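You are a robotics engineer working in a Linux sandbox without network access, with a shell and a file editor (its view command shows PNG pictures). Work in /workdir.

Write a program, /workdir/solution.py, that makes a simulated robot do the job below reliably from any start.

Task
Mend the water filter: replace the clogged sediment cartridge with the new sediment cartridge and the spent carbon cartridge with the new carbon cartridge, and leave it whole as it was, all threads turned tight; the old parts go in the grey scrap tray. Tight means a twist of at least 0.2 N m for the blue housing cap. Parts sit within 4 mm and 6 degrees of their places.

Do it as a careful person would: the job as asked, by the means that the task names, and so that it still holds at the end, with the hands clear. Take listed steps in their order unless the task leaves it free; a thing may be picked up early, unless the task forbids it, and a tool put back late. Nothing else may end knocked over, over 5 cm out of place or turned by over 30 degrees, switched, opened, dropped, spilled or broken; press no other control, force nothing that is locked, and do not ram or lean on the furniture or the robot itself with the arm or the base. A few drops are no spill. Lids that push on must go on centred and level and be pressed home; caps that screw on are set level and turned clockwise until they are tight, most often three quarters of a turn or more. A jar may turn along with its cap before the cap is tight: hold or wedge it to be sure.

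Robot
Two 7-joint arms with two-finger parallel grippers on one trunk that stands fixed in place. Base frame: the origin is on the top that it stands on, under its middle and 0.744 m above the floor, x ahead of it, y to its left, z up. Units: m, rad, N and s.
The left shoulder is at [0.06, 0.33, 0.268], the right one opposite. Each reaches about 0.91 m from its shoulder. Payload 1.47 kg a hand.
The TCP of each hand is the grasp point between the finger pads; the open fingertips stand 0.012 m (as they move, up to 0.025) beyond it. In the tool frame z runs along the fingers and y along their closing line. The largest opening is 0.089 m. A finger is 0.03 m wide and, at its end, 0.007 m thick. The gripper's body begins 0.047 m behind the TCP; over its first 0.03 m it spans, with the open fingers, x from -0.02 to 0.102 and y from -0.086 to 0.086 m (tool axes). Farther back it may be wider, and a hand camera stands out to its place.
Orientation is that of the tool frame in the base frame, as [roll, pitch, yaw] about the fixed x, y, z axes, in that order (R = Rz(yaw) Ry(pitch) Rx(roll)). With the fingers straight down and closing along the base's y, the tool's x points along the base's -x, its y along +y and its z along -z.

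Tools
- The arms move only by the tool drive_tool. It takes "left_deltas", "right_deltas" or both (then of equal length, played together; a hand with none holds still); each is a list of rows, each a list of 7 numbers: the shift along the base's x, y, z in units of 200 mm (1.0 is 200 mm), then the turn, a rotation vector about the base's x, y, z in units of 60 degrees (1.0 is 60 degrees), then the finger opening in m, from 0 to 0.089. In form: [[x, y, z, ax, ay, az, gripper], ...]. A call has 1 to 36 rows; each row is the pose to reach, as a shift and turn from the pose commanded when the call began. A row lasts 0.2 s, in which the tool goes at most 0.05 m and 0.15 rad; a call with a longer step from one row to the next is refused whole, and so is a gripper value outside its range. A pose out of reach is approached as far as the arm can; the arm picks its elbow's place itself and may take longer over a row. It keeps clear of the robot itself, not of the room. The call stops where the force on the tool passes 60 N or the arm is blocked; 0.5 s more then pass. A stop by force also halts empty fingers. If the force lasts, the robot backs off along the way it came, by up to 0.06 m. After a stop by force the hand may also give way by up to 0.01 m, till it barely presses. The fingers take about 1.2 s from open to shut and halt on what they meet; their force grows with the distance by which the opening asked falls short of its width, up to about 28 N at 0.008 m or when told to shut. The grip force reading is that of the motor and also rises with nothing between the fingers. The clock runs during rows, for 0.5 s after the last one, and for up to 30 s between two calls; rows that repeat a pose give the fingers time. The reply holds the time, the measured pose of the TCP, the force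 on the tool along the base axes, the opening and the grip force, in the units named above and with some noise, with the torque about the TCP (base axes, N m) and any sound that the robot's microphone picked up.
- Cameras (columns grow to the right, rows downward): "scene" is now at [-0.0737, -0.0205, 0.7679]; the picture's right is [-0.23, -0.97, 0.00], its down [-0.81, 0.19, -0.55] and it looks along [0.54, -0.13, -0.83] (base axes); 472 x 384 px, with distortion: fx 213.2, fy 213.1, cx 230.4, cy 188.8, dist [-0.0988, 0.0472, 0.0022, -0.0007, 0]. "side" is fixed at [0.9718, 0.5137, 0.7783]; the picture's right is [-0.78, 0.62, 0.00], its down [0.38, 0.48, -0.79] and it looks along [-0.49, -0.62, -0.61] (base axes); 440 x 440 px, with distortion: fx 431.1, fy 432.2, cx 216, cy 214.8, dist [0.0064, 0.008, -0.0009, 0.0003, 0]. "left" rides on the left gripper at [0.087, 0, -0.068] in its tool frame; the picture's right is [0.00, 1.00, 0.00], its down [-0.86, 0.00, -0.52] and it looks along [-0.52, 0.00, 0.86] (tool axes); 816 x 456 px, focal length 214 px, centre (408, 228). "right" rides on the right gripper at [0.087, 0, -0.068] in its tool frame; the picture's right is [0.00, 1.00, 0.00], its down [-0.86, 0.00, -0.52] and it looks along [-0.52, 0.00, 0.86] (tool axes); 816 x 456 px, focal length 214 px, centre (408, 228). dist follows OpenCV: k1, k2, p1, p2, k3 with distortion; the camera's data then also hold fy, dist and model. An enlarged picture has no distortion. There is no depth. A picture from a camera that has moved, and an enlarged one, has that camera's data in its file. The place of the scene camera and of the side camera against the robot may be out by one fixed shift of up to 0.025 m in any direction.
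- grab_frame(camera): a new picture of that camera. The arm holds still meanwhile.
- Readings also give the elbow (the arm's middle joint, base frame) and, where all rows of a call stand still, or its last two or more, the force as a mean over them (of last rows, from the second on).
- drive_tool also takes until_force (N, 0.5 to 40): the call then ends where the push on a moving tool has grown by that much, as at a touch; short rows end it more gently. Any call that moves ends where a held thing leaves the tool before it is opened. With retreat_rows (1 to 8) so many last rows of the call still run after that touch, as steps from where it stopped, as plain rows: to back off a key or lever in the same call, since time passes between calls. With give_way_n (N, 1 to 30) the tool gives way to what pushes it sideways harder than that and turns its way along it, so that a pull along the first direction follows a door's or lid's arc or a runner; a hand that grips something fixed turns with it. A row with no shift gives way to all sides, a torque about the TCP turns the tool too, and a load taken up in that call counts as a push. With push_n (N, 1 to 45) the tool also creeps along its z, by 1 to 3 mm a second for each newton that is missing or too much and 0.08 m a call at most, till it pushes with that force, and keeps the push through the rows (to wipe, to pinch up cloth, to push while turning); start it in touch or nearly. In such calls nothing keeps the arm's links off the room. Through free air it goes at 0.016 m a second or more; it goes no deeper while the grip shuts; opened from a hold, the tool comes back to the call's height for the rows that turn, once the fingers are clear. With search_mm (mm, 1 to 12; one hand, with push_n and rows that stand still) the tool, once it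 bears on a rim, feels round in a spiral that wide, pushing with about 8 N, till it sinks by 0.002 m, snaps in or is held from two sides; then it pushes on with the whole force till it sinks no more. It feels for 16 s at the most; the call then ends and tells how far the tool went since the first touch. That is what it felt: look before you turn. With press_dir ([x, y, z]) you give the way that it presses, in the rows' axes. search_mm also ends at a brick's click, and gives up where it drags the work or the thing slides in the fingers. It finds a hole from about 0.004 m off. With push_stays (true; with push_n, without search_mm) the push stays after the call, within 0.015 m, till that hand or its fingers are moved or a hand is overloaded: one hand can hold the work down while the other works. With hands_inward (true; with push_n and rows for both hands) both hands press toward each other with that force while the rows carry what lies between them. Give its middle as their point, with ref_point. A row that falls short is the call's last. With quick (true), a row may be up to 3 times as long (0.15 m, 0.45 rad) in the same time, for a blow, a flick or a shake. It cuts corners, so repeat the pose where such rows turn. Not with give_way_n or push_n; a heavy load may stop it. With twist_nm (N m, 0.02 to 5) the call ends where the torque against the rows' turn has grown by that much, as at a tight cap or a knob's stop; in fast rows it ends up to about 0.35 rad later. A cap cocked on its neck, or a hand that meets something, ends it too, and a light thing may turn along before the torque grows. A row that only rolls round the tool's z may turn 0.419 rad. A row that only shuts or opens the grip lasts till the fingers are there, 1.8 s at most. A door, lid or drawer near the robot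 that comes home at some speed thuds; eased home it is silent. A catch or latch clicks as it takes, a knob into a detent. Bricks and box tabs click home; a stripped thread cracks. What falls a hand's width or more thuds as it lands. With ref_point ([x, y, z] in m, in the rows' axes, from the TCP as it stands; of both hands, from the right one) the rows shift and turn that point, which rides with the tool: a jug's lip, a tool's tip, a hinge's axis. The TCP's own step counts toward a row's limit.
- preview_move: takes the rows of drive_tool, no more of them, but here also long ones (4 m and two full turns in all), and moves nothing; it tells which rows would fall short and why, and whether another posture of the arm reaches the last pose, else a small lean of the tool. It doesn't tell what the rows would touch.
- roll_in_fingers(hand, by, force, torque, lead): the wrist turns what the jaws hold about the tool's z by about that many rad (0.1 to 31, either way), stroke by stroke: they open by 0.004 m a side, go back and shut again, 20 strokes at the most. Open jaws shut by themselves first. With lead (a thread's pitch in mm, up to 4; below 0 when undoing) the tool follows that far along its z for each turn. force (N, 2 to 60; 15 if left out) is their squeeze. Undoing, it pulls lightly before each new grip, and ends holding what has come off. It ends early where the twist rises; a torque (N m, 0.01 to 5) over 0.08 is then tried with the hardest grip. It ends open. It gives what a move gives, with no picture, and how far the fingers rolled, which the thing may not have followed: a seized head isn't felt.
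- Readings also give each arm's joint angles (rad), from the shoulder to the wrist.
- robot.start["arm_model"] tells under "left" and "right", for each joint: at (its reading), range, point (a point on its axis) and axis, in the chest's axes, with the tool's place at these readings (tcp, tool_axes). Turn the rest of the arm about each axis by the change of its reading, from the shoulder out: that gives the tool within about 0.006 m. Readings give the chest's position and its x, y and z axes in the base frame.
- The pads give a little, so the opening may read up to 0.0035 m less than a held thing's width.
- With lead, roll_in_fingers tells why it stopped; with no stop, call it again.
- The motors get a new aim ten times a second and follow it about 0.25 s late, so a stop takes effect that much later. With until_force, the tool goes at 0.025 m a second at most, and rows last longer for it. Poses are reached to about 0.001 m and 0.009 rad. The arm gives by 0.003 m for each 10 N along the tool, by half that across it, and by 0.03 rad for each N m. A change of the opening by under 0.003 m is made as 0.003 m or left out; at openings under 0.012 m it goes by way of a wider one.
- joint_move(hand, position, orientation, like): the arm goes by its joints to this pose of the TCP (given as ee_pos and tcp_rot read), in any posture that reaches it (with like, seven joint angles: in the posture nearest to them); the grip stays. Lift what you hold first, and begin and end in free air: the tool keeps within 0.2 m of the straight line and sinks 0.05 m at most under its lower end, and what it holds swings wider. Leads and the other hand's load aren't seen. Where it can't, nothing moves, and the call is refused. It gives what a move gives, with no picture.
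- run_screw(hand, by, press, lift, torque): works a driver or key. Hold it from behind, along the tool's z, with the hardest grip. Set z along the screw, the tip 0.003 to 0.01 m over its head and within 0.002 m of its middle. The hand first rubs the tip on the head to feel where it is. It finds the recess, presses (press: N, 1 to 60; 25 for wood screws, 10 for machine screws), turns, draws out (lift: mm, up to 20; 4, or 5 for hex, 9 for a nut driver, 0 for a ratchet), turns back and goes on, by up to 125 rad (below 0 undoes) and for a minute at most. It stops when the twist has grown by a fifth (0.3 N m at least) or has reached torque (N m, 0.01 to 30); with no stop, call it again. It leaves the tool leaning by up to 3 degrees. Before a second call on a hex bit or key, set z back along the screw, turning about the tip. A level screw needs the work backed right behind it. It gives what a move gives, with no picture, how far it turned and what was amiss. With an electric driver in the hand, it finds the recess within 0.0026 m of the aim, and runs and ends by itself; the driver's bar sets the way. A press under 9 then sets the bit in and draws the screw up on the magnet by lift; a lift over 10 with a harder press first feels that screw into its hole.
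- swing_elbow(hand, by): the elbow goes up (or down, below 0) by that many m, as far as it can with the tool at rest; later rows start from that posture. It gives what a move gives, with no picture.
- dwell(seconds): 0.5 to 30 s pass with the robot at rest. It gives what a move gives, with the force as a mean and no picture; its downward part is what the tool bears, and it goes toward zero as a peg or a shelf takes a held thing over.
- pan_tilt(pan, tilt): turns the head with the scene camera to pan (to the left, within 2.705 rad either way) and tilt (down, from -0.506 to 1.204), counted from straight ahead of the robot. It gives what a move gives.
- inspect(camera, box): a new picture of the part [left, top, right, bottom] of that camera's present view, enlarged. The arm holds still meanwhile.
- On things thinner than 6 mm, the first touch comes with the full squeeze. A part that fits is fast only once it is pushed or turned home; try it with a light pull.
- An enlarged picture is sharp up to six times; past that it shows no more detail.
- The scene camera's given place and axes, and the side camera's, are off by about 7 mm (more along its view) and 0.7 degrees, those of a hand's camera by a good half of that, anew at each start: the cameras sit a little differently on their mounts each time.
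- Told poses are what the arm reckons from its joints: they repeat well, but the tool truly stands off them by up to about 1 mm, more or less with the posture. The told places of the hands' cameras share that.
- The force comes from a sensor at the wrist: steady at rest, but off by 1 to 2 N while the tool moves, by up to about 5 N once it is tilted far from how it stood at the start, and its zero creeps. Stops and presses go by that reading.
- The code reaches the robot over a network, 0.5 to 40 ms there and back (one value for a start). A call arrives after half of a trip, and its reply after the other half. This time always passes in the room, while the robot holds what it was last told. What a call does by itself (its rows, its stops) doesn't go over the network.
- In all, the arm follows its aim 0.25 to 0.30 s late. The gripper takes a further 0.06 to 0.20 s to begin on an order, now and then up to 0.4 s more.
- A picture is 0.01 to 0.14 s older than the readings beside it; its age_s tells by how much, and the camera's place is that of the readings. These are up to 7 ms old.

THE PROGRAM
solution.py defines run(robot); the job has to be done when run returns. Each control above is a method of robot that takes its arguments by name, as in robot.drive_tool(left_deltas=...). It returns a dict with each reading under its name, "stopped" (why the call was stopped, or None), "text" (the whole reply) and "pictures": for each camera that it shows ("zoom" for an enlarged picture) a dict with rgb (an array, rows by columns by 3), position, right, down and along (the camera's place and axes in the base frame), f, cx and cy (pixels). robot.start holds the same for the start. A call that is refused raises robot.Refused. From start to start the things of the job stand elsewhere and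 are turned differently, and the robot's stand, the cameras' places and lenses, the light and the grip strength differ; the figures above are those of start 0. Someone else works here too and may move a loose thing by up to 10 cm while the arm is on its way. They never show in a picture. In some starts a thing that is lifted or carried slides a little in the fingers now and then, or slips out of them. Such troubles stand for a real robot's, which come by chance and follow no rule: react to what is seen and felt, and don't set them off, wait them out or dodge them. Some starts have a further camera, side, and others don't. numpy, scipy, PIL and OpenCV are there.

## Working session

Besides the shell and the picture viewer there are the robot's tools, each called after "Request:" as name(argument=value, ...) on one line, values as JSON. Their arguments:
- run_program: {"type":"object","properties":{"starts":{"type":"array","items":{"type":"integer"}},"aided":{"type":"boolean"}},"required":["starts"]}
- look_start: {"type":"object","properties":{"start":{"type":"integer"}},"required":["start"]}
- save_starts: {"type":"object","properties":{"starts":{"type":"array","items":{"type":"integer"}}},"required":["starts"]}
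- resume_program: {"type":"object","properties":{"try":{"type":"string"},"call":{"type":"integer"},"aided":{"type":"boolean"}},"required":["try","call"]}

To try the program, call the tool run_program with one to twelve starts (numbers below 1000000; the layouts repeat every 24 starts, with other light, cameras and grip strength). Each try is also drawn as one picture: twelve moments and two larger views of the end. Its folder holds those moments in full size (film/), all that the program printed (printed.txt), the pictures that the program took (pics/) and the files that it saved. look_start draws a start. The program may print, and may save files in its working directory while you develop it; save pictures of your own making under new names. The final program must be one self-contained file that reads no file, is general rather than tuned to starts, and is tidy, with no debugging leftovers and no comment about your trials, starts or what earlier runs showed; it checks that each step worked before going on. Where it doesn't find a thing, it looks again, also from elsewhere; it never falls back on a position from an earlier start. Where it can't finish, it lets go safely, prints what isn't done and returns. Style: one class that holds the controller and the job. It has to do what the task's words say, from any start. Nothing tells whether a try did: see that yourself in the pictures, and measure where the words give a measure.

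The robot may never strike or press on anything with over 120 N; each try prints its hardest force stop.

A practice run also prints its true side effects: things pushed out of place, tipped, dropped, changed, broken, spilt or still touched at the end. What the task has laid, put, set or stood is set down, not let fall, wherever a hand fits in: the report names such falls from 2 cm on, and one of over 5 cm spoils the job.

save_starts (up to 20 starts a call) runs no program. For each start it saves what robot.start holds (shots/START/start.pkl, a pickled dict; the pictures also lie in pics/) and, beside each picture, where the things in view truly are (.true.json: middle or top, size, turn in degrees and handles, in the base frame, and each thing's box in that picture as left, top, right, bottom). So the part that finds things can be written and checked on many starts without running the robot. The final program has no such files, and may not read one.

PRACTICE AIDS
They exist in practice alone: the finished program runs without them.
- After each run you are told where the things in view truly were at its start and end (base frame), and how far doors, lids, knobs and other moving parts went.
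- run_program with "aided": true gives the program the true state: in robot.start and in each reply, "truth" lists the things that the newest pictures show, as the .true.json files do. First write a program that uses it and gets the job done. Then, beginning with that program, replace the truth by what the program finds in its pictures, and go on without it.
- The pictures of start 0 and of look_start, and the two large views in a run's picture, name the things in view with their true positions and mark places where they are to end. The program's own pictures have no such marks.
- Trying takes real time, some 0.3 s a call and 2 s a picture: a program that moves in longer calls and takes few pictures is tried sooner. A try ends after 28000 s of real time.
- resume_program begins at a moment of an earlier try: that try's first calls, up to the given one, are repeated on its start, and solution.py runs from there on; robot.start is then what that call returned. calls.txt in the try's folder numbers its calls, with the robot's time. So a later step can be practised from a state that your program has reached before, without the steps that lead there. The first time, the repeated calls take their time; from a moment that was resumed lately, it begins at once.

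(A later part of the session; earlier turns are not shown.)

View /workdir/runs/035_start313/film.png

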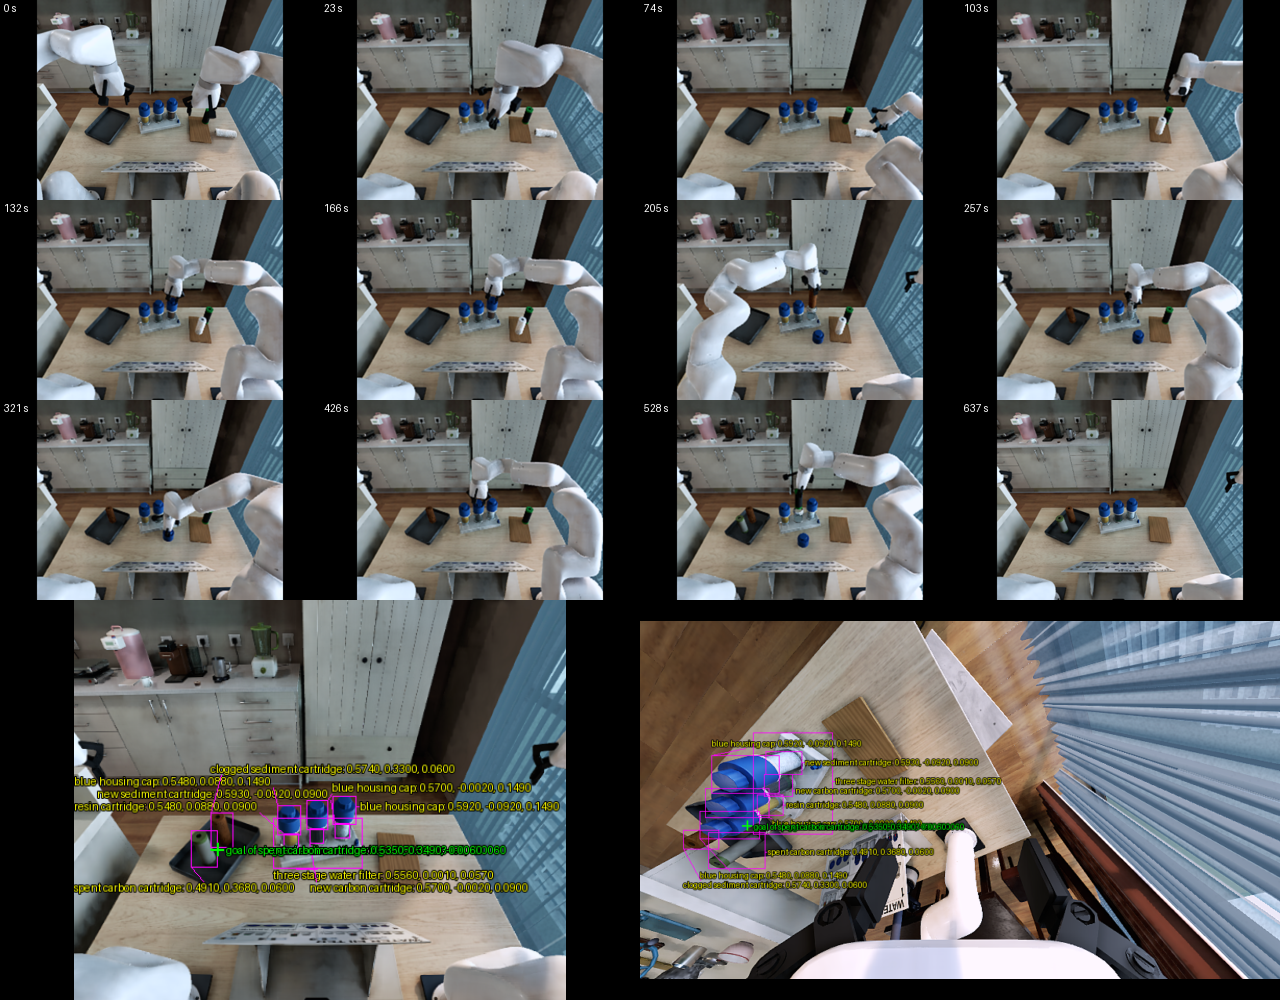

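```bash
cd /workdir && cat tq.py; ls runs/035_start313; tail -30 runs/035_start313/calls.txt | cut -c1-300; grep -n "def tighten" -A70 solution.py | head -150
```

```text
import glob,re,sys
for d in sorted(glob.glob(f'runs/{sys.argv[1]}_start*')):
    try: L=open(d+'/log.txt').read().split('\n')
    except: continue
    o=[]
    for i,l in enumerate(L):
        if '> tighten' in l:
            ind=len(l)-len(l.lstrip()); j=i+1
            while len(L[j])-len(L[j].lstrip())>ind: j+=1
            T=lambda s:(re.search(r' T\[[^]]*, ([-.\d]+)\]',s) or [0,'?'])[1]
            o.append(f'{j-i-1}st {T(L[j-1])}/{T(L[j+1])}')
    txt='\n'.join(L)
    print(d[5:],o,'ref',txt.count('REFUSED'),(re.findall(r'[^\n\']*so far[^\n\']*',txt) or [''])[-1][-90:])
calls.txt
film
film.png
pics
printed.txt
solution.py
346 572.6 s preview_move
347 573.3 s drive_tool
348 575.7 s drive_tool
349 578.8 s drive_tool
350 580.3 s drive_tool
351 581.0 s drive_tool
352 583.1 s drive_tool
353 584.8 s drive_tool
354 592.4 s drive_tool
355 593.9 s drive_tool
356 594.7 s drive_tool
357 597.6 s drive_tool
358 599.4 s drive_tool
359 607.5 s drive_tool
360 609.9 s drive_tool
361 610.6 s drive_tool
362 613.5 s drive_tool
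363 615.3 s drive_tool
364 622.1 s drive_tool
365 623.2 s drive_tool
366 624.4 s drive_tool
367 625.9 s drive_tool
368 627.5 s drive_tool
369 629.5 s joint_move
370 631.5 s joint_move
371 633.0 s drive_tool
372 633.0 s grab_frame
373 634.9 s joint_move
374 634.9 s grab_frame
375 637.5 s joint_move
1611:    def tighten(self):
1612-        """Winds the twist up in small steps, until it is firm or the whole filter turns along with it.
1613-
1614-        Tells whether the cap then bears a tight twist.
1615-        """
1616-        for _ in range(20):
1617-            self.spin(-0.01, 0.005)
1618-            if self.sensed("wrist_torque")[2] > FIRM:
1619-                break
1620-        return self.sensed("wrist_torque")[2] > TIGHT
1621-
1622-    # ------------------------------------------------------------------ the job
1623-
1624-    def stand_up(self, part):
1625-        """Finds a loose part and sees to it that it stands on the table, unless it is in a housing."""
1626-        def stands():
1627-            foot = part.centre[2] - self.size(part)[0] - self.table
1628-            return part.slot is not None or (self.upright(part) and foot < 0.02)
1629-
1630-        for _ in range(5):
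1631-            views = self.locate(part)
1632-            if not stands():
1633-                self.restand(part, views, self.seat(part, part.home))
1634-            if stands():
1635-                return
1636-        raise RuntimeError(f"the {part.name} does not stay upright")
1637-
1638-    def open_housing(self, slot):
1639-        """Unscrews a cap and stands it on the table."""
1640-        cap = self.caps[slot]
1641-        if cap.slot is None:
1642-            self.stand_up(cap)
1643-        if cap.slot is not None:
1644-            self.unscrew(cap)
1645-            self.set_down(self.table_goals(cap, [self.hand], self.seat(cap, slot)))
1646-
1647-    def scrap_old(self, slot):
1648-        """Takes an old cartridge out of its housing and stands it in the tray."""
1649-        part = self.old[slot]
1650-        if self.setbacks:
1651-            self.look_at_tray()
1652-        if self.take(part, self.tray_goals(part)):
1653-            self.set_down(self.tray_goals(part))
1654-            self.look_at_tray()
1655-        if not self.is_placed(part):
1656-            raise RuntimeError(f"the {part.name} is not in the tray")
1657-
1658-    def insert_new(self, slot):
1659-        """Stands a new cartridge in its housing."""
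1660-        part = self.new[slot]
1661-        if self.take(part, self.slot_goals(part, slot)):
1662-            self.let_go(self.set_in(slot))
1663-        views = self.look_at_filter(slot)
1664-        part.centre, part.axis = self.seat(part, slot), UP
1665-        part.slot = slot if self.in_sight(part, views, 1.5 * RECOGNISED) else None
1666-        if not self.is_placed(part):
1667-            raise RuntimeError(f"the {part.name} does not show in its housing")
1668-
1669-    def close_housing(self, slot):
1670-        """Sets a cap on its housing and screws it tight."""
1671-        cap = self.caps[slot]
1672-        if self.take(cap, self.slot_goals(cap, slot)):
1673-            self.set_in(slot, THREAD_DEPTH)
1674-            cap.centre, cap.axis, cap.slot, self.held = self.seat(cap, slot) + THREAD_DEPTH * UP, UP, slot, None
1675-            self.regrip(cap, STROKE)
1676-        else:
1677-            self.grip_knob(cap, STROKE)
1678-        self.screw(cap)
1679-        self.let_go(self.sensed("width") + 0.018)
1680-        self.look_at_filter(slot)
1681-        if cap.centre[2] > self.caps[2].centre[2] + 0.004:
```

Request:
run_program(starts=[324,325,326,328,329,330,332,333])

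```text
start 324: the program ran to its end; ended at 689 s after 407 calls; force stops 0; side effects: none; picture: runs/036_start324/film.png
truly, at the start (base frame, m): three stage water filter middle [0.628, 0.024, 0.058], turned 77.0 degrees; new sediment cartridge middle [0.427, 0.055, 0.057], turned 99.0 degrees; new carbon cartridge middle [0.483, -0.459, 0.019], turned -9.0 degrees; resin cartridge middle [0.656, 0.098, 0.087], turned 77.0 degrees; blue housing cap middle [0.62, -0.066, 0.141], turned 77.0 degrees; blue housing cap middle [0.638, 0.016, 0.141], turned 77.0 degrees; blue housing cap middle [0.656, 0.098, 0.141], turned 77.0 degrees; clogged sediment cartridge middle [0.62, -0.066, 0.087], turned 77.0 degrees; spent carbon cartridge middle [0.638, 0.016, 0.087], turned 77.0 degrees; filter scrap top [0.576, 0.298, 0.001], turned 90.0 degrees; cartridge board middle [0.502, -0.288, 0.002], turned 86.0 degrees; water filter leaflet middle [0.178, 0.049, 0.13], turned 84.0 degrees; grey scrap tray middle [0.576, 0.298, 0.013], turned 90.0 degrees
truly, at the end (base frame, m): three stage water filter middle [0.628, 0.024, 0.058], turned 77.0 degrees; new sediment cartridge middle [0.62, -0.066, 0.087], turned -22.0 degrees; new carbon cartridge middle [0.638, 0.015, 0.087], turned 100.0 degrees; resin cartridge middle [0.657, 0.098, 0.087], turned 77.0 degrees; blue housing cap middle [0.618, -0.066, 0.141], turned 95.0 degrees; blue housing cap middle [0.637, 0.016, 0.141], turned 91.0 degrees; blue housing cap middle [0.657, 0.098, 0.141], turned 77.0 degrees; clogged sediment cartridge middle [0.621, 0.298, 0.06], turned 151.0 degrees; spent carbon cartridge middle [0.532, 0.302, 0.06], turned 167.0 degrees; filter scrap top [0.576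, 0.298, 0.001], turned 90.0 degrees
Trouble: the fingers met something on the way to the carbon housing's cap.
The filter is mended.

start 325: the program ran to its end; ended at 622 s after 360 calls; force stops 0; side effects: none; picture: runs/036_start325/film.png
truly, at the start (base frame, m): three stage water filter middle [0.545, -0.039, 0.063], turned 99.0 degrees; new sediment cartridge middle [0.574, -0.298, 0.072], turned 87.0 degrees; new carbon cartridge middle [0.594, -0.511, 0.02], turned 6.0 degrees; resin cartridge middle [0.544, 0.048, 0.096], turned 99.0 degrees; blue housing cap middle [0.574, -0.135, 0.157], turned -93.0 degrees; blue housing cap middle [0.559, -0.044, 0.155], turned 99.0 degrees; blue housing cap middle [0.544, 0.048, 0.155], turned 99.0 degrees; clogged sediment cartridge middle [0.574, -0.135, 0.096], turned 99.0 degrees; spent carbon cartridge middle [0.559, -0.044, 0.096], turned 99.0 degrees; filter scrap top [0.508, 0.244, 0.0], turned 96.0 degrees; water filter leaflet middle [0.18, -0.021, 0.128], turned 92.0 degrees; grey scrap tray middle [0.508, 0.244, 0.012], turned 96.0 degrees
truly, at the end (base frame, m): three stage water filter middle [0.545, -0.039, 0.063], turned 99.0 degrees; new sediment cartridge middle [0.574, -0.135, 0.096], turned 42.0 degrees; new carbon cartridge middle [0.557, -0.045, 0.096], turned 168.0 degrees; resin cartridge middle [0.544, 0.048, 0.096], turned 99.0 degrees; blue housing cap middle [0.574, -0.135, 0.155], turned 160.0 degrees; blue housing cap middle [0.559, -0.044, 0.155], turned 82.0 degrees; blue housing cap middle [0.544, 0.048, 0.155], turned 99.0 degrees; clogged sediment cartridge middle [0.465, 0.184, 0.066], turned -170.0 degrees; spent carbon cartridge middle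 [0.553, 0.244, 0.066], turned 144.0 degrees; filter scrap top [0.508, 0.244, 0.0], turned 96.0 degrees
The filter is mended.

start 326: the program ran to its end; ended at 626 s after 371 calls; force stops 0; side effects: none; picture: runs/036_start326/film.png
truly, at the start (base frame, m): three stage water filter middle [0.568, -0.012, 0.061], turned 106.0 degrees; new sediment cartridge middle [0.437, -0.388, 0.07], turned 139.0 degrees; new carbon cartridge middle [0.688, -0.263, 0.021], turned 106.0 degrees; resin cartridge middle [0.558, 0.068, 0.091], turned 106.0 degrees; blue housing cap middle [0.604, -0.097, 0.145], turned 145.0 degrees; blue housing cap middle [0.581, -0.014, 0.146], turned -110.0 degrees; blue housing cap middle [0.558, 0.068, 0.145], turned 106.0 degrees; clogged sediment cartridge middle [0.604, -0.097, 0.091], turned 106.0 degrees; spent carbon cartridge middle [0.581, -0.014, 0.091], turned 106.0 degrees; filter scrap top [0.512, 0.272, 0.003], turned 92.0 degrees; water filter leaflet middle [0.196, 0.021, 0.132], turned 92.0 degrees; cartridge board middle [0.519, -0.34, 0.004], turned 104.0 degrees
truly, at the end (base frame, m): three stage water filter middle [0.568, -0.012, 0.061], turned 106.0 degrees; new sediment cartridge middle [0.604, -0.097, 0.091], turned 108.0 degrees; new carbon cartridge middle [0.581, -0.015, 0.091], turned -113.0 degrees; resin cartridge middle [0.558, 0.067, 0.091], turned 106.0 degrees; blue housing cap middle [0.604, -0.097, 0.145], turned 133.0 degrees; blue housing cap middle [0.581, -0.015, 0.145], turned -20.0 degrees; blue housing cap middle [0.558, 0.067, 0.145], turned 106.0 degrees; clogged sediment cartridge middle [0.463, 0.267, 0.064], turned 106.0 degrees; spent carbon cartridge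 middle [0.549, 0.269, 0.064], turned 180.0 degrees; filter scrap top [0.512, 0.272, 0.003], turned 92.0 degrees
The filter is mended.

start 328: the program ran to its end; ended at 777 s after 430 calls; force stops 0; side effects: none; picture: runs/036_start328/film.png
truly, at the start (base frame, m): three stage water filter middle [0.478, -0.252, 0.062], turned 7.0 degrees; new sediment cartridge middle [0.085, -0.177, 0.022], turned -92.0 degrees; new carbon cartridge middle [0.172, -0.263, 0.07], turned 133.0 degrees; resin cartridge middle [0.56, -0.254, 0.092], turned 7.0 degrees; blue housing cap middle [0.388, -0.274, 0.147], turned 7.0 degrees; blue housing cap middle [0.474, -0.264, 0.147], turned 7.0 degrees; blue housing cap middle [0.56, -0.254, 0.147], turned 7.0 degrees; clogged sediment cartridge middle [0.388, -0.274, 0.092], turned 7.0 degrees; spent carbon cartridge middle [0.474, -0.264, 0.092], turned 7.0 degrees; filter scrap top [0.795, -0.173, 0.004], turned 21.0 degrees; water filter leaflet middle [0.471, 0.166, 0.132], turned 8.0 degrees; cartridge board middle [0.227, -0.209, 0.004], turned -2.0 degrees
truly, at the end (base frame, m): three stage water filter middle [0.478, -0.252, 0.062], turned 7.0 degrees; new sediment cartridge middle [0.387, -0.275, 0.092], turned 6.0 degrees; new carbon cartridge middle [0.473, -0.264, 0.092], turned -143.0 degrees; resin cartridge middle [0.559, -0.254, 0.092], turned 7.0 degrees; blue housing cap middle [0.387, -0.275, 0.147], turned 147.0 degrees; blue housing cap middle [0.473, -0.264, 0.147], turned 23.0 degrees; blue housing cap middle [0.559, -0.254, 0.147], turned 7.0 degrees; clogged sediment cartridge middle [0.774, -0.127, 0.065], turned 82.0 degrees; spent carbon cartridge middle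 [0.768, -0.229, 0.065], turned 25.0 degrees; filter scrap top [0.795, -0.173, 0.004], turned 21.0 degrees
Trouble: the fingers missed the carbon housing's cap.
The filter is mended.

start 329: the simulator could not run this start; take another

start 330: the program ran to its end; ended at 562 s after 328 calls; force stops 0; side effects: none; picture: runs/036_start330/film.png
truly, at the start (base frame, m): three stage water filter middle [0.591, -0.06, 0.05], turned 101.0 degrees; new sediment cartridge middle [0.428, -0.385, 0.058], turned -123.0 degrees; new carbon cartridge middle [0.638, -0.297, 0.058], turned -116.0 degrees; resin cartridge middle [0.587, 0.017, 0.079], turned 101.0 degrees; blue housing cap middle [0.62, -0.143, 0.13], turned 101.0 degrees; blue housing cap middle [0.603, -0.063, 0.132], turned -80.0 degrees; blue housing cap middle [0.587, 0.017, 0.13], turned 101.0 degrees; clogged sediment cartridge middle [0.62, -0.143, 0.079], turned 101.0 degrees; spent carbon cartridge middle [0.603, -0.063, 0.079], turned 101.0 degrees; filter scrap top [0.554, 0.23, -0.005], turned 97.0 degrees; water filter leaflet middle [0.193, -0.014, 0.124], turned 92.0 degrees; grey scrap tray middle [0.554, 0.23, 0.01], turned 97.0 degrees; cartridge board middle [0.545, -0.353, -0.004], turned 83.0 degrees
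truly, at the end (base frame, m): three stage water filter middle [0.591, -0.06, 0.05], turned 101.0 degrees; new sediment cartridge middle [0.619, -0.143, 0.079], turned -167.0 degrees; new carbon cartridge middle [0.604, -0.063, 0.079], turned -10.0 degrees; resin cartridge middle [0.587, 0.017, 0.079], turned 101.0 degrees; blue housing cap middle [0.619, -0.143, 0.13], turned 67.0 degrees; blue housing cap middle [0.603, -0.063, 0.13], turned 2.0 degrees; blue housing cap middle [0.587, 0.017, 0.13], turned 101.0 degrees; clogged sediment cartridge middle [0.507, 0.228, 0.053], turned 101.0 degrees; spent carbon cartridge middle [0.597, 0.237, 0.053], turned 161.0 degrees; filter scrap top [0.554, 0.23, -0.005], turned 97.0 degrees
The filter is mended.

start 332: the program ran to its end; ended at 578 s after 328 calls; force stops 0; side effects: none; picture: runs/036_start332/film.png
truly, at the start (base frame, m): three stage water filter middle [0.562, -0.048, 0.056], turned 89.0 degrees; new sediment cartridge middle [0.551, -0.434, 0.066], turned -84.0 degrees; new carbon cartridge middle [0.489, -0.285, 0.066], turned 155.0 degrees; resin cartridge middle [0.574, 0.031, 0.086], turned 89.0 degrees; blue housing cap middle [0.573, -0.138, 0.142], turned -117.0 degrees; blue housing cap middle [0.573, -0.054, 0.142], turned -102.0 degrees; blue housing cap middle [0.574, 0.031, 0.14], turned 89.0 degrees; clogged sediment cartridge middle [0.573, -0.138, 0.086], turned 89.0 degrees; spent carbon cartridge middle [0.573, -0.054, 0.086], turned 89.0 degrees; filter scrap top [0.573, 0.222, -0.001], turned 92.0 degrees; water filter leaflet middle [0.167, 0.003, 0.128], turned 87.0 degrees; grey scrap tray middle [0.573, 0.222, 0.013], turned 92.0 degrees
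truly, at the end (base frame, m): three stage water filter middle [0.562, -0.048, 0.056], turned 89.0 degrees; new sediment cartridge middle [0.571, -0.138, 0.086], turned -140.0 degrees; new carbon cartridge middle [0.573, -0.055, 0.086], turned -120.0 degrees; resin cartridge middle [0.574, 0.031, 0.086], turned 89.0 degrees; blue housing cap middle [0.572, -0.139, 0.14], turned 138.0 degrees; blue housing cap middle [0.573, -0.054, 0.14], turned 136.0 degrees; blue housing cap middle [0.574, 0.031, 0.14], turned 89.0 degrees; clogged sediment cartridge middle [0.527, 0.219, 0.059], turned 80.0 degrees; spent carbon cartridge middle [0.616, 0.221, 0.059], turned 160.0 degrees; filter scrap top [0.573, 0.222, -0.001], turned 92.0 degrees
The filter is mended.

start 333: the program ran to its end; ended at 695 s after 392 calls; force stops 0; side effects: none; picture: runs/036_start333/film.png
truly, at the start (base frame, m): three stage water filter middle [0.583, 0.025, 0.062], turned 74.0 degrees; new sediment cartridge middle [0.563, -0.201, 0.07], turned -162.0 degrees; new carbon cartridge middle [0.519, -0.424, 0.021], turned 1.0 degrees; resin cartridge middle [0.617, 0.1, 0.093], turned 74.0 degrees; blue housing cap middle [0.569, -0.068, 0.148], turned 74.0 degrees; blue housing cap middle [0.593, 0.016, 0.149], turned 148.0 degrees; blue housing cap middle [0.617, 0.1, 0.148], turned 74.0 degrees; clogged sediment cartridge middle [0.569, -0.068, 0.093], turned 74.0 degrees; spent carbon cartridge middle [0.593, 0.016, 0.093], turned 74.0 degrees; filter scrap top [0.551, 0.31, 0.003], turned 90.0 degrees; water filter leaflet middle [0.186, 0.045, 0.131], turned 82.0 degrees; cartridge board middle [0.552, -0.255, 0.003], turned 90.0 degrees; grey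 scrap tray middle [0.551, 0.31, 0.017], turned 90.0 degrees
truly, at the end (base frame, m): three stage water filter middle [0.582, 0.025, 0.062], turned 74.0 degrees; new sediment cartridge middle [0.57, -0.068, 0.093], turned 106.0 degrees; new carbon cartridge middle [0.593, 0.015, 0.093], turned -116.0 degrees; resin cartridge middle [0.617, 0.1, 0.093], turned 74.0 degrees; blue housing cap middle [0.567, -0.068, 0.148], turned 127.0 degrees; blue housing cap middle [0.592, 0.016, 0.148], turned 177.0 degrees; blue housing cap middle [0.617, 0.1, 0.148], turned 74.0 degrees; clogged sediment cartridge middle [0.593, 0.308, 0.065], turned 149.0 degrees; spent carbon cartridge middle [0.504, 0.313, 0.065], turned 179.0 degrees; filter scrap top [0.551, 0.31, 0.003], turned 90.0 degrees
The filter is mended.
```

```bash
cd /workdir && for d in runs/034_start* runs/035_start* runs/036_start*; do echo "== $d: $(tr '\n' '|' < $d/printed.txt 2>/dev/null | cut -c1-400)"; done; grep -n "^FIRM\|^TIGHT" solution.py; grep -n "fingers missed\|fingers met" -B14 -A3 solution.py; sed -n 1680,1742p solution.py; cmp solution.py runs/036_start324/solution.py && echo same; ls runs/036_start324/pics | wc -l; ls runs/036_start324/pics | tail -60 | tr '\n' ' '
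```

```text
== runs/034_start312: The filter is mended.|
== runs/034_start315: Trouble: the sediment housing's cap is not where it was.|The filter is mended.|
== runs/034_start318: Trouble: the new sediment cartridge is not where it was.|The filter is mended.|
== runs/034_start319: The filter is mended.|
== runs/034_start327: The filter is mended.|
== runs/034_start331: The filter is mended.|
== runs/034_start335: The filter is mended.|
== runs/035_start313: Trouble: the fingers missed the sediment housing's cap.|The filter is mended.|
== runs/035_start314: The filter is mended.|
== runs/035_start316: Trouble: the carbon housing's cap is not where it was.|The filter is mended.|
== runs/035_start317: The filter is mended.|
== runs/035_start320: The filter is mended.|
== runs/035_start321: The filter is mended.|
== runs/035_start323: The filter is mended.|
== runs/035_start346: The filter is mended.|
== runs/036_start324: Trouble: the fingers met something on the way to the carbon housing's cap.|The filter is mended.|
== runs/036_start325: The filter is mended.|
== runs/036_start326: The filter is mended.|
== runs/036_start328: Trouble: the fingers missed the carbon housing's cap.|The filter is mended.|
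== runs/036_start330: The filter is mended.|
== runs/036_start332: The filter is mended.|
== runs/036_start333: The filter is mended.|
67:TIGHT, FIRM = 0.25, 0.45
1320-
1321-    def nearest_pose(self, hold, centre, axis, tool):
1322-        """Of the tool poses that put a held part at a place, the one turned most like the given axes."""
1323-        if hold.part.kind != "cap" and axis @ tool @ hold.axis < 0:
1324-            axis = -axis
1325-        positions, tools = self.tool_poses(hold, centre, axis, 360)
1326-        best = np.argmax(np.sum(tools * tool, axis=(1, 2)))
1327-        return positions[best], tools[best]
1328-
1329-    def close_on(self, hold, pose):
1330-        """Goes from the stand-off down to the grasp and shuts the fingers on the part."""
1331-        self.move(*self.stand_off(pose, np.linalg.norm(pose[0] - self.measured()[0])))
1332-        if self.move(*pose, step=0.005, until_force=5) and np.linalg.norm(self.measured()[0] - pose[0]) > 0.008:
1333-            self.failed_grasps.append(pose)
1334:            raise RuntimeError(f"the fingers met something on the way to the {hold.part.name}")
1335-        self.shut(hold)
1336-
1337-    def shut(self, hold):
1338-        self.grip(0.0)
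1339-        if abs(self.sensed("width") - hold.width) > 0.006:
1340:            raise RuntimeError(f"the fingers missed the {hold.part.name}")
1341-
1342-    def pick(self, grasp, views):
1343-        """Takes a part, after a last look at it from just above. Tells whether the hand could get to it."""
        self.look_at_filter(slot)
        if cap.centre[2] > self.caps[2].centre[2] + 0.004:
            self.open_housing(slot)
            raise RuntimeError(f"the {cap.name} came tight before it was down")

    def recover(self):
        """After a mishap: sets down what is still held, draws the open hand clear and checks the filter's place."""
        hold = self.held
        if hold and self.still_holds():
            position, tool = self.measured()
            foot = (position + tool @ hold.centre)[2] - self.underside(hold.part, tool @ hold.axis)
            at_filter = any(np.linalg.norm((position - self.on_filter(slot, 0))[:2]) < 0.04 for slot in range(3))
            self.shift(np.clip(self.table + (0.175 if at_filter else 0.06) - foot, 0.005, 0.12) * UP, step=0.015)
            self.set_down(self.table_goals(hold.part, [self.hand], position))
        elif hold or np.min(self.gaps(*(a[None] for a in self.measured()), WIDEST)) < 0.02:
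            self.let_go(max(self.sensed("width") + 0.016, 0.06))
            if hold:
                hold.part.centre[2], hold.part.axis = self.table + 0.04, UP
                self.reading = self.robot.dwell(seconds=3)
        if self.tray:
            self.look_at_filter(1)

    def abandon(self):
        """The last resort: lowers a load where it is until it bears, and lets it go."""
        if self.held:
            self.shift(-0.3 * UP, step=0.01, until_force=4)
            self.let_go(self.sensed("width") + 0.016)

    def succeeds(self, action, *arguments):
        try:
            action(*arguments)
        except (RuntimeError, self.robot.Refused) as trouble:
            print(f"Trouble: {trouble}.")
            return False
        return True

    def attempt(self, tries, step, *arguments):
        """Does a step, recovering and trying again where it goes wrong. Tells whether it worked."""
        self.setbacks = 0
        while self.setbacks < tries:
            if self.succeeds(step, *arguments):
                return True
            self.setbacks += 1
            if not any(self.succeeds(remedy) for remedy in (self.recover, self.recover, self.abandon)):
                break
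        return False

    def work(self):
        """Does the job step by step, and says what is left if a step cannot be done."""
        steps = [(step, slot, words.format(stage)) for slot, stage in enumerate(STAGES[:2]) for step, words in (
            (self.open_housing, "open the {} housing"), (self.scrap_old, "scrap the old {} cartridge"),
            (self.insert_new, "put in the new {} cartridge"), (self.close_housing, "close the {} housing"))]
        if self.attempt(2, self.survey):
            for part in self.new:
                self.attempt(3, self.stand_up, part)
            while steps and self.attempt(6, *steps[0][:2]):
                steps.pop(0)
        self.succeeds(self.assume, REST)
        print("Not done: " + ", ".join(step[2] for step in steps) + "." if steps else "The filter is mended.")


def run(robot):
    FilterRepair(robot).work()
same
132
203_right.json 203_right.png 254_right.json 254_right.png 256_right.json 256_right.png 260_left.json 260_left.png 263_left.json 263_left.png 268_left.json 268_left.png 303_left.json 303_left.png 307_left.json 307_left.png 310_left.json 310_left.png 314_left.json 314_left.png 331_left.json 331_left.png 334_left.json 334_left.png 336_left.json 336_left.png 338_left.json 338_left.png 341_left.json 341_left.png 345_left.json 345_left.png 363_left.json 363_left.png 366_left.json 366_left.png 369_left.json 369_left.png 372_left.json 372_left.png 376_left.json 376_left.png 382_left.json 382_left.png 385_left.json 385_left.png 387_left.json 387_left.png 390_left.json 390_left.png 393_left.json 393_left.png 396_left.json 396_left.png 401_left.json 401_left.png 446_left.json 446_left.png 449_left.json 449_left.png 
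```

View /workdir/runs/036_start324/film.png

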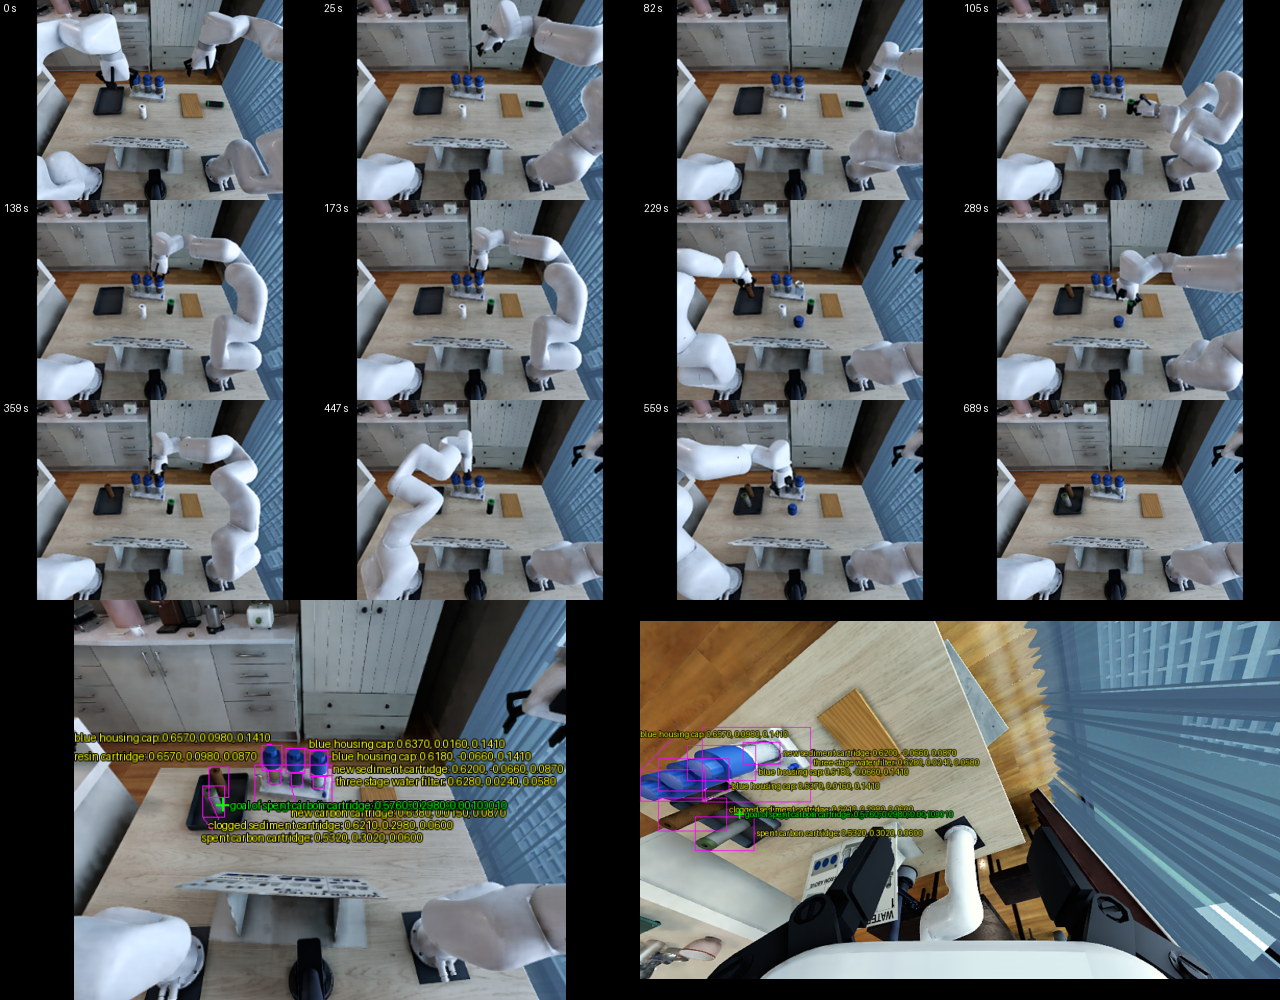

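View /workdir/runs/036_start328/film.png

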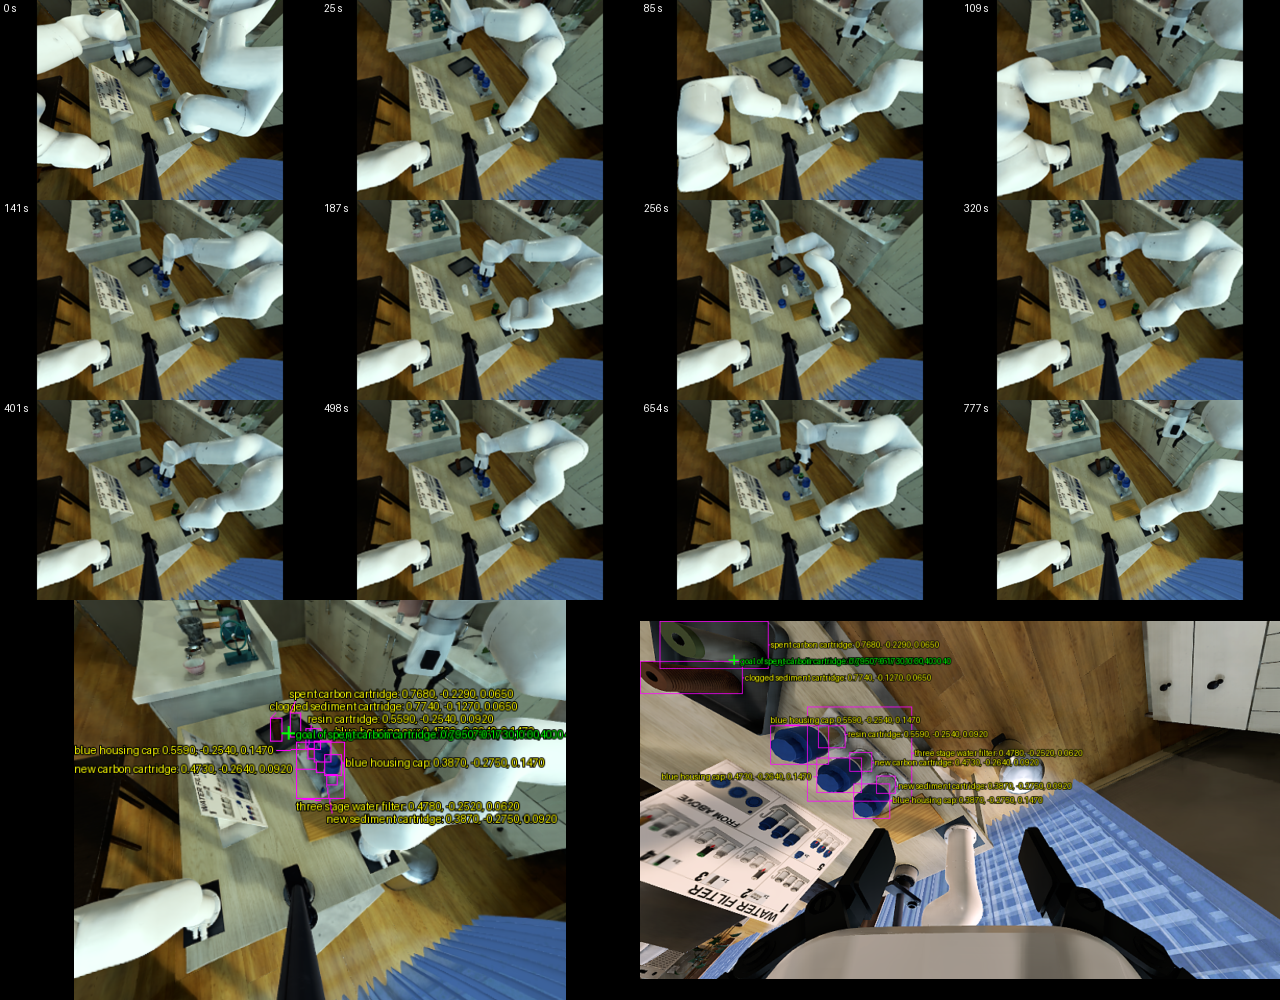

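View /workdir/runs/036_start325/film.png

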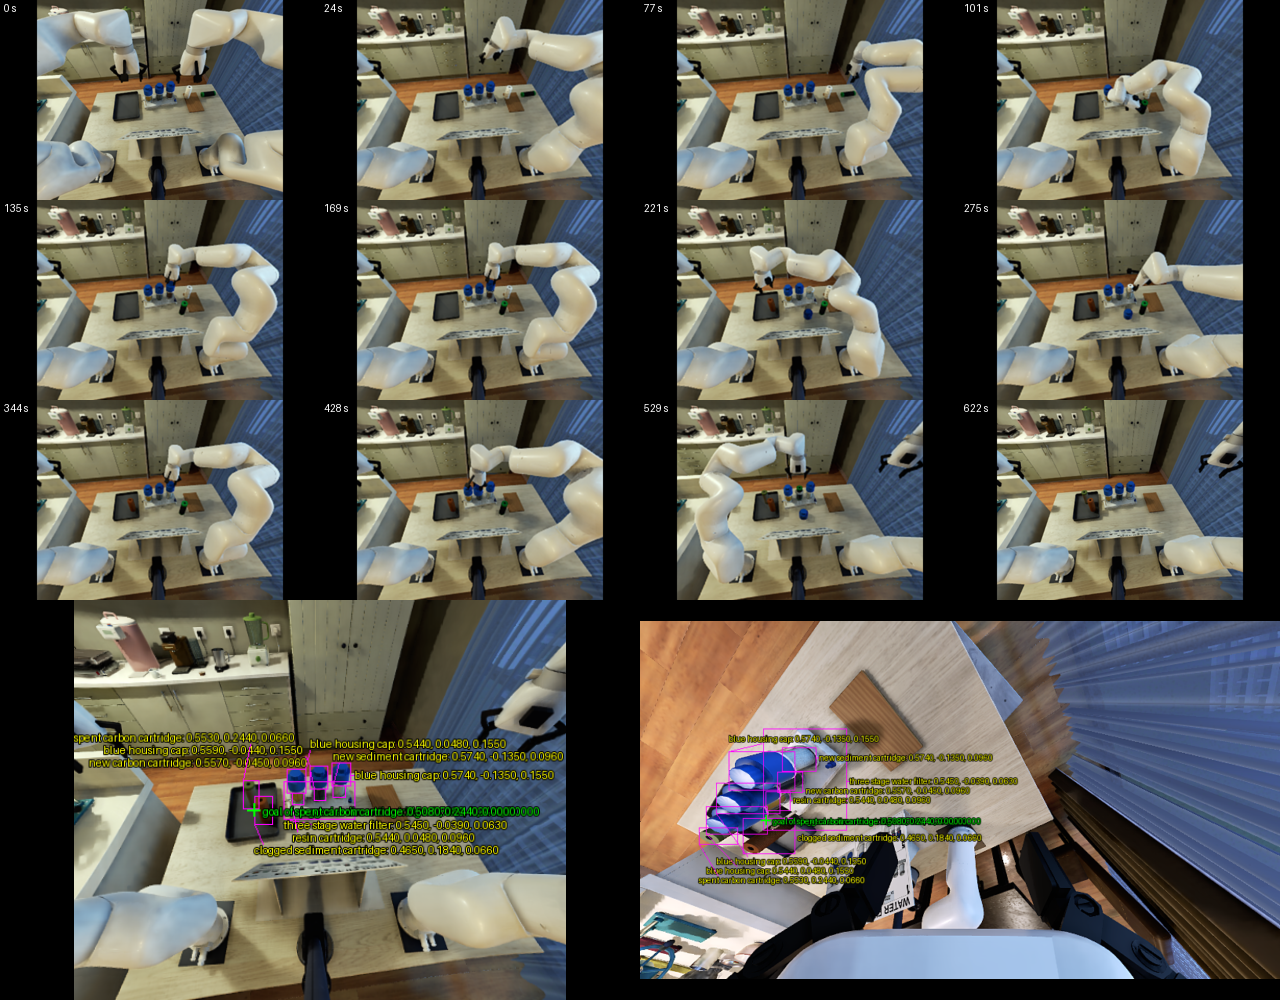

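```bash
cd /workdir && cat > t40.py <<'E'
import cv2,glob,numpy as np,os
def sheet(files,out,cols=4,w=408):
    ims=[]
    for f in files:
        im=cv2.imread(f); im=cv2.resize(im,(w,int(w*456/816)))
        cv2.putText(im,os.path.basename(f),(4,16),0,0.5,(0,255,255),1); ims.append(im)
    while len(ims)%cols: ims.append(ims[0]*0)
    cv2.imwrite(out,np.vstack([np.hstack(ims[i:i+cols]) for i in range(0,len(ims),cols)]))
P=lambda r:sorted(glob.glob(f'runs/{r}/pics/*.png'))
sheet(P('036_start324')[-12:],'v/a324.png')
sheet(P('036_start328')[-12:],'v/a328.png')
print([os.path.basename(p) for p in P('035_start313')])
print([os.path.basename(p) for p in P('036_start325')])
f=sorted(glob.glob('runs/036_start325/film/*'));print(f)
E
python3 t40.py
```

```text
['000_left.png', '000_right.png', '000_scene.png', '000_side.png', '006_left.png', '008_left.png', '011_left.png', '014_left.png', '018_right.png', '020_right.png', '022_right.png', '025_right.png', '028_right.png', '032_right.png', '034_right.png', '041_right.png', '060_right.png', '065_right.png', '069_right.png', '072_right.png', '074_right.png', '079_right.png', '119_right.png', '123_right.png', '125_right.png', '132_left.png', '149_left.png', '152_left.png', '154_left.png', '158_right.png', '162_right.png', '166_right.png', '185_right.png', '187_right.png', '189_right.png', '193_right.png', '197_right.png', '206_right.png', '209_right.png', '212_right.png', '216_right.png', '218_right.png', '221_right.png', '225_right.png', '266_right.png', '268_right.png', '270_right.png', '272_right.png', '277_right.png', '304_right.png', '307_right.png', '309_right.png', '314_left.png', '331_left.png', '334_left.png', '338_left.png', '342_right.png', '345_right.png', '349_right.png', '366_right.png', '369_right.png', '371_right.png',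 '374_right.png', '379_right.png', '417_right.png', '419_right.png']
['000_left.png', '000_right.png', '000_scene.png', '000_side.png', '006_left.png', '008_left.png', '011_left.png', '014_left.png', '018_right.png', '021_right.png', '024_right.png', '026_right.png', '029_right.png', '033_right.png', '037_right.png', '040_right.png', '043_right.png', '048_right.png', '068_right.png', '073_right.png', '076_right.png', '080_right.png', '120_right.png', '124_right.png', '126_right.png', '131_right.png', '148_right.png', '154_left.png', '157_left.png', '163_right.png', '166_right.png', '171_right.png', '191_right.png', '193_right.png', '195_right.png', '198_right.png', '203_right.png', '242_right.png', '244_right.png', '246_right.png', '248_right.png', '252_right.png', '288_right.png', '291_right.png', '293_right.png', '299_left.png', '314_left.png', '318_left.png', '320_left.png', '323_left.png', '326_left.png', '330_left.png', '348_left.png', '352_left.png', '354_left.png', '357_left.png', '361_left.png', '399_left.png', '402_left.png']
['runs/036_start325/film/00_0s.png', 'runs/036_start325/film/01_24s.png', 'runs/036_start325/film/02_77s.png', 'runs/036_start325/film/03_101s.png', 'runs/036_start325/film/04_135s.png', 'runs/036_start325/film/05_169s.png', 'runs/036_start325/film/06_221s.png', 'runs/036_start325/film/07_275s.png', 'runs/036_start325/film/08_344s.png', 'runs/036_start325/film/09_428s.png', 'runs/036_start325/film/10_529s.png', 'runs/036_start325/film/11_622s.png']
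```

View /workdir/v/a324.png

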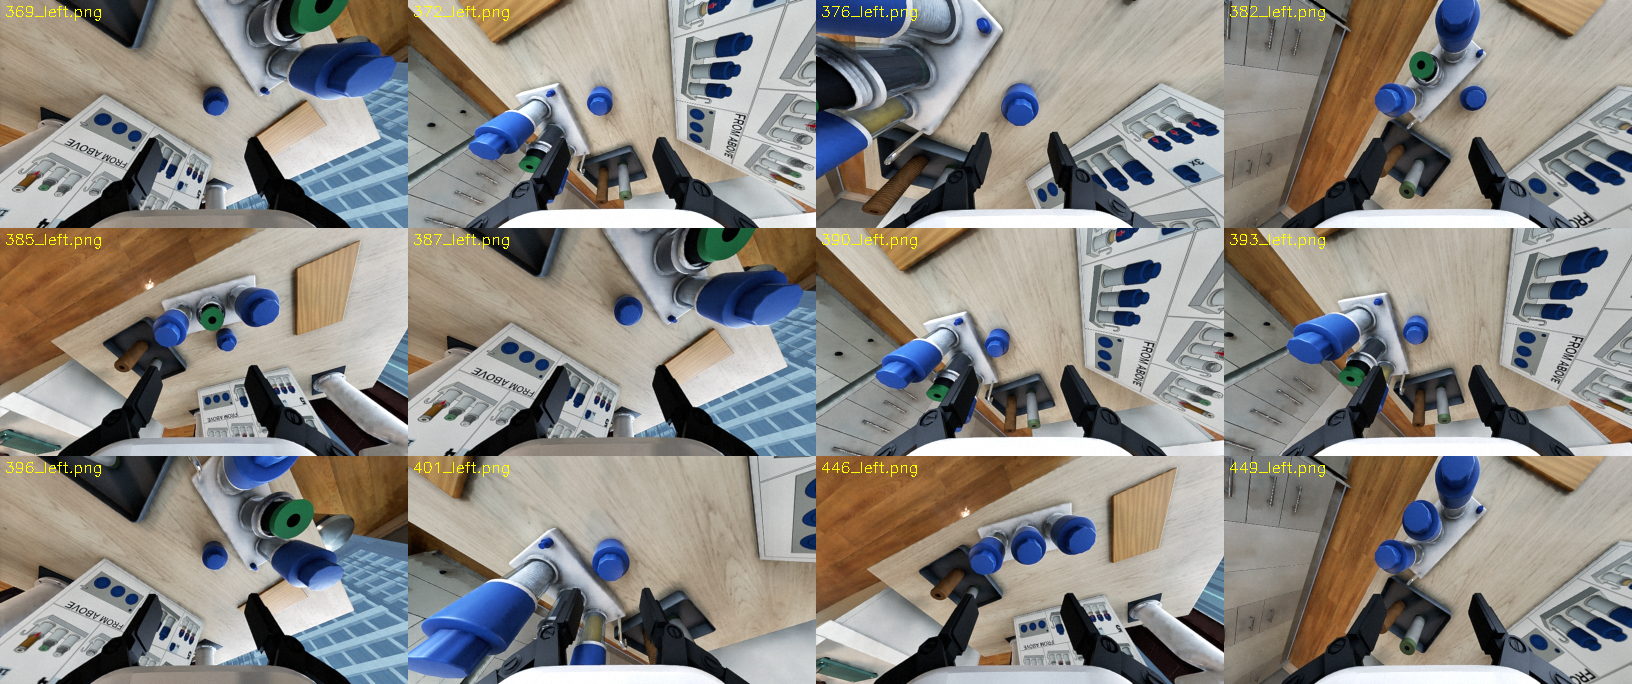

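View /workdir/v/a328.png

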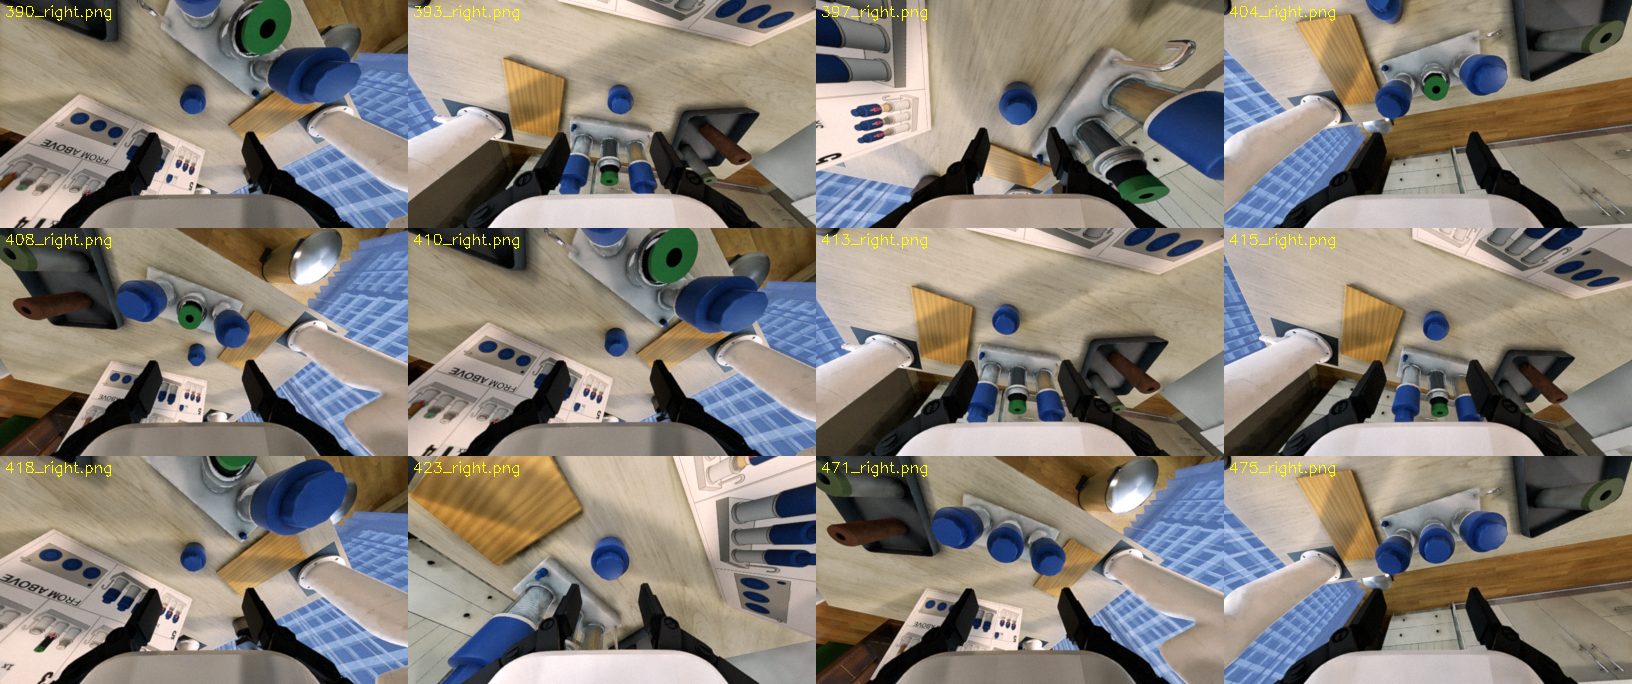

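```bash
cd /workdir && cat >> t40.py <<'E'
sheet([f'runs/035_start313/pics/{n}_right.png' for n in (189,193,197,212,216,218,221,225)]+[f'runs/036_start325/pics/{n}_left.png' for n in (314,318,320,402)],'v/a313.png')
E
python3 t40.py >/dev/null
```

```text
(no output)
```

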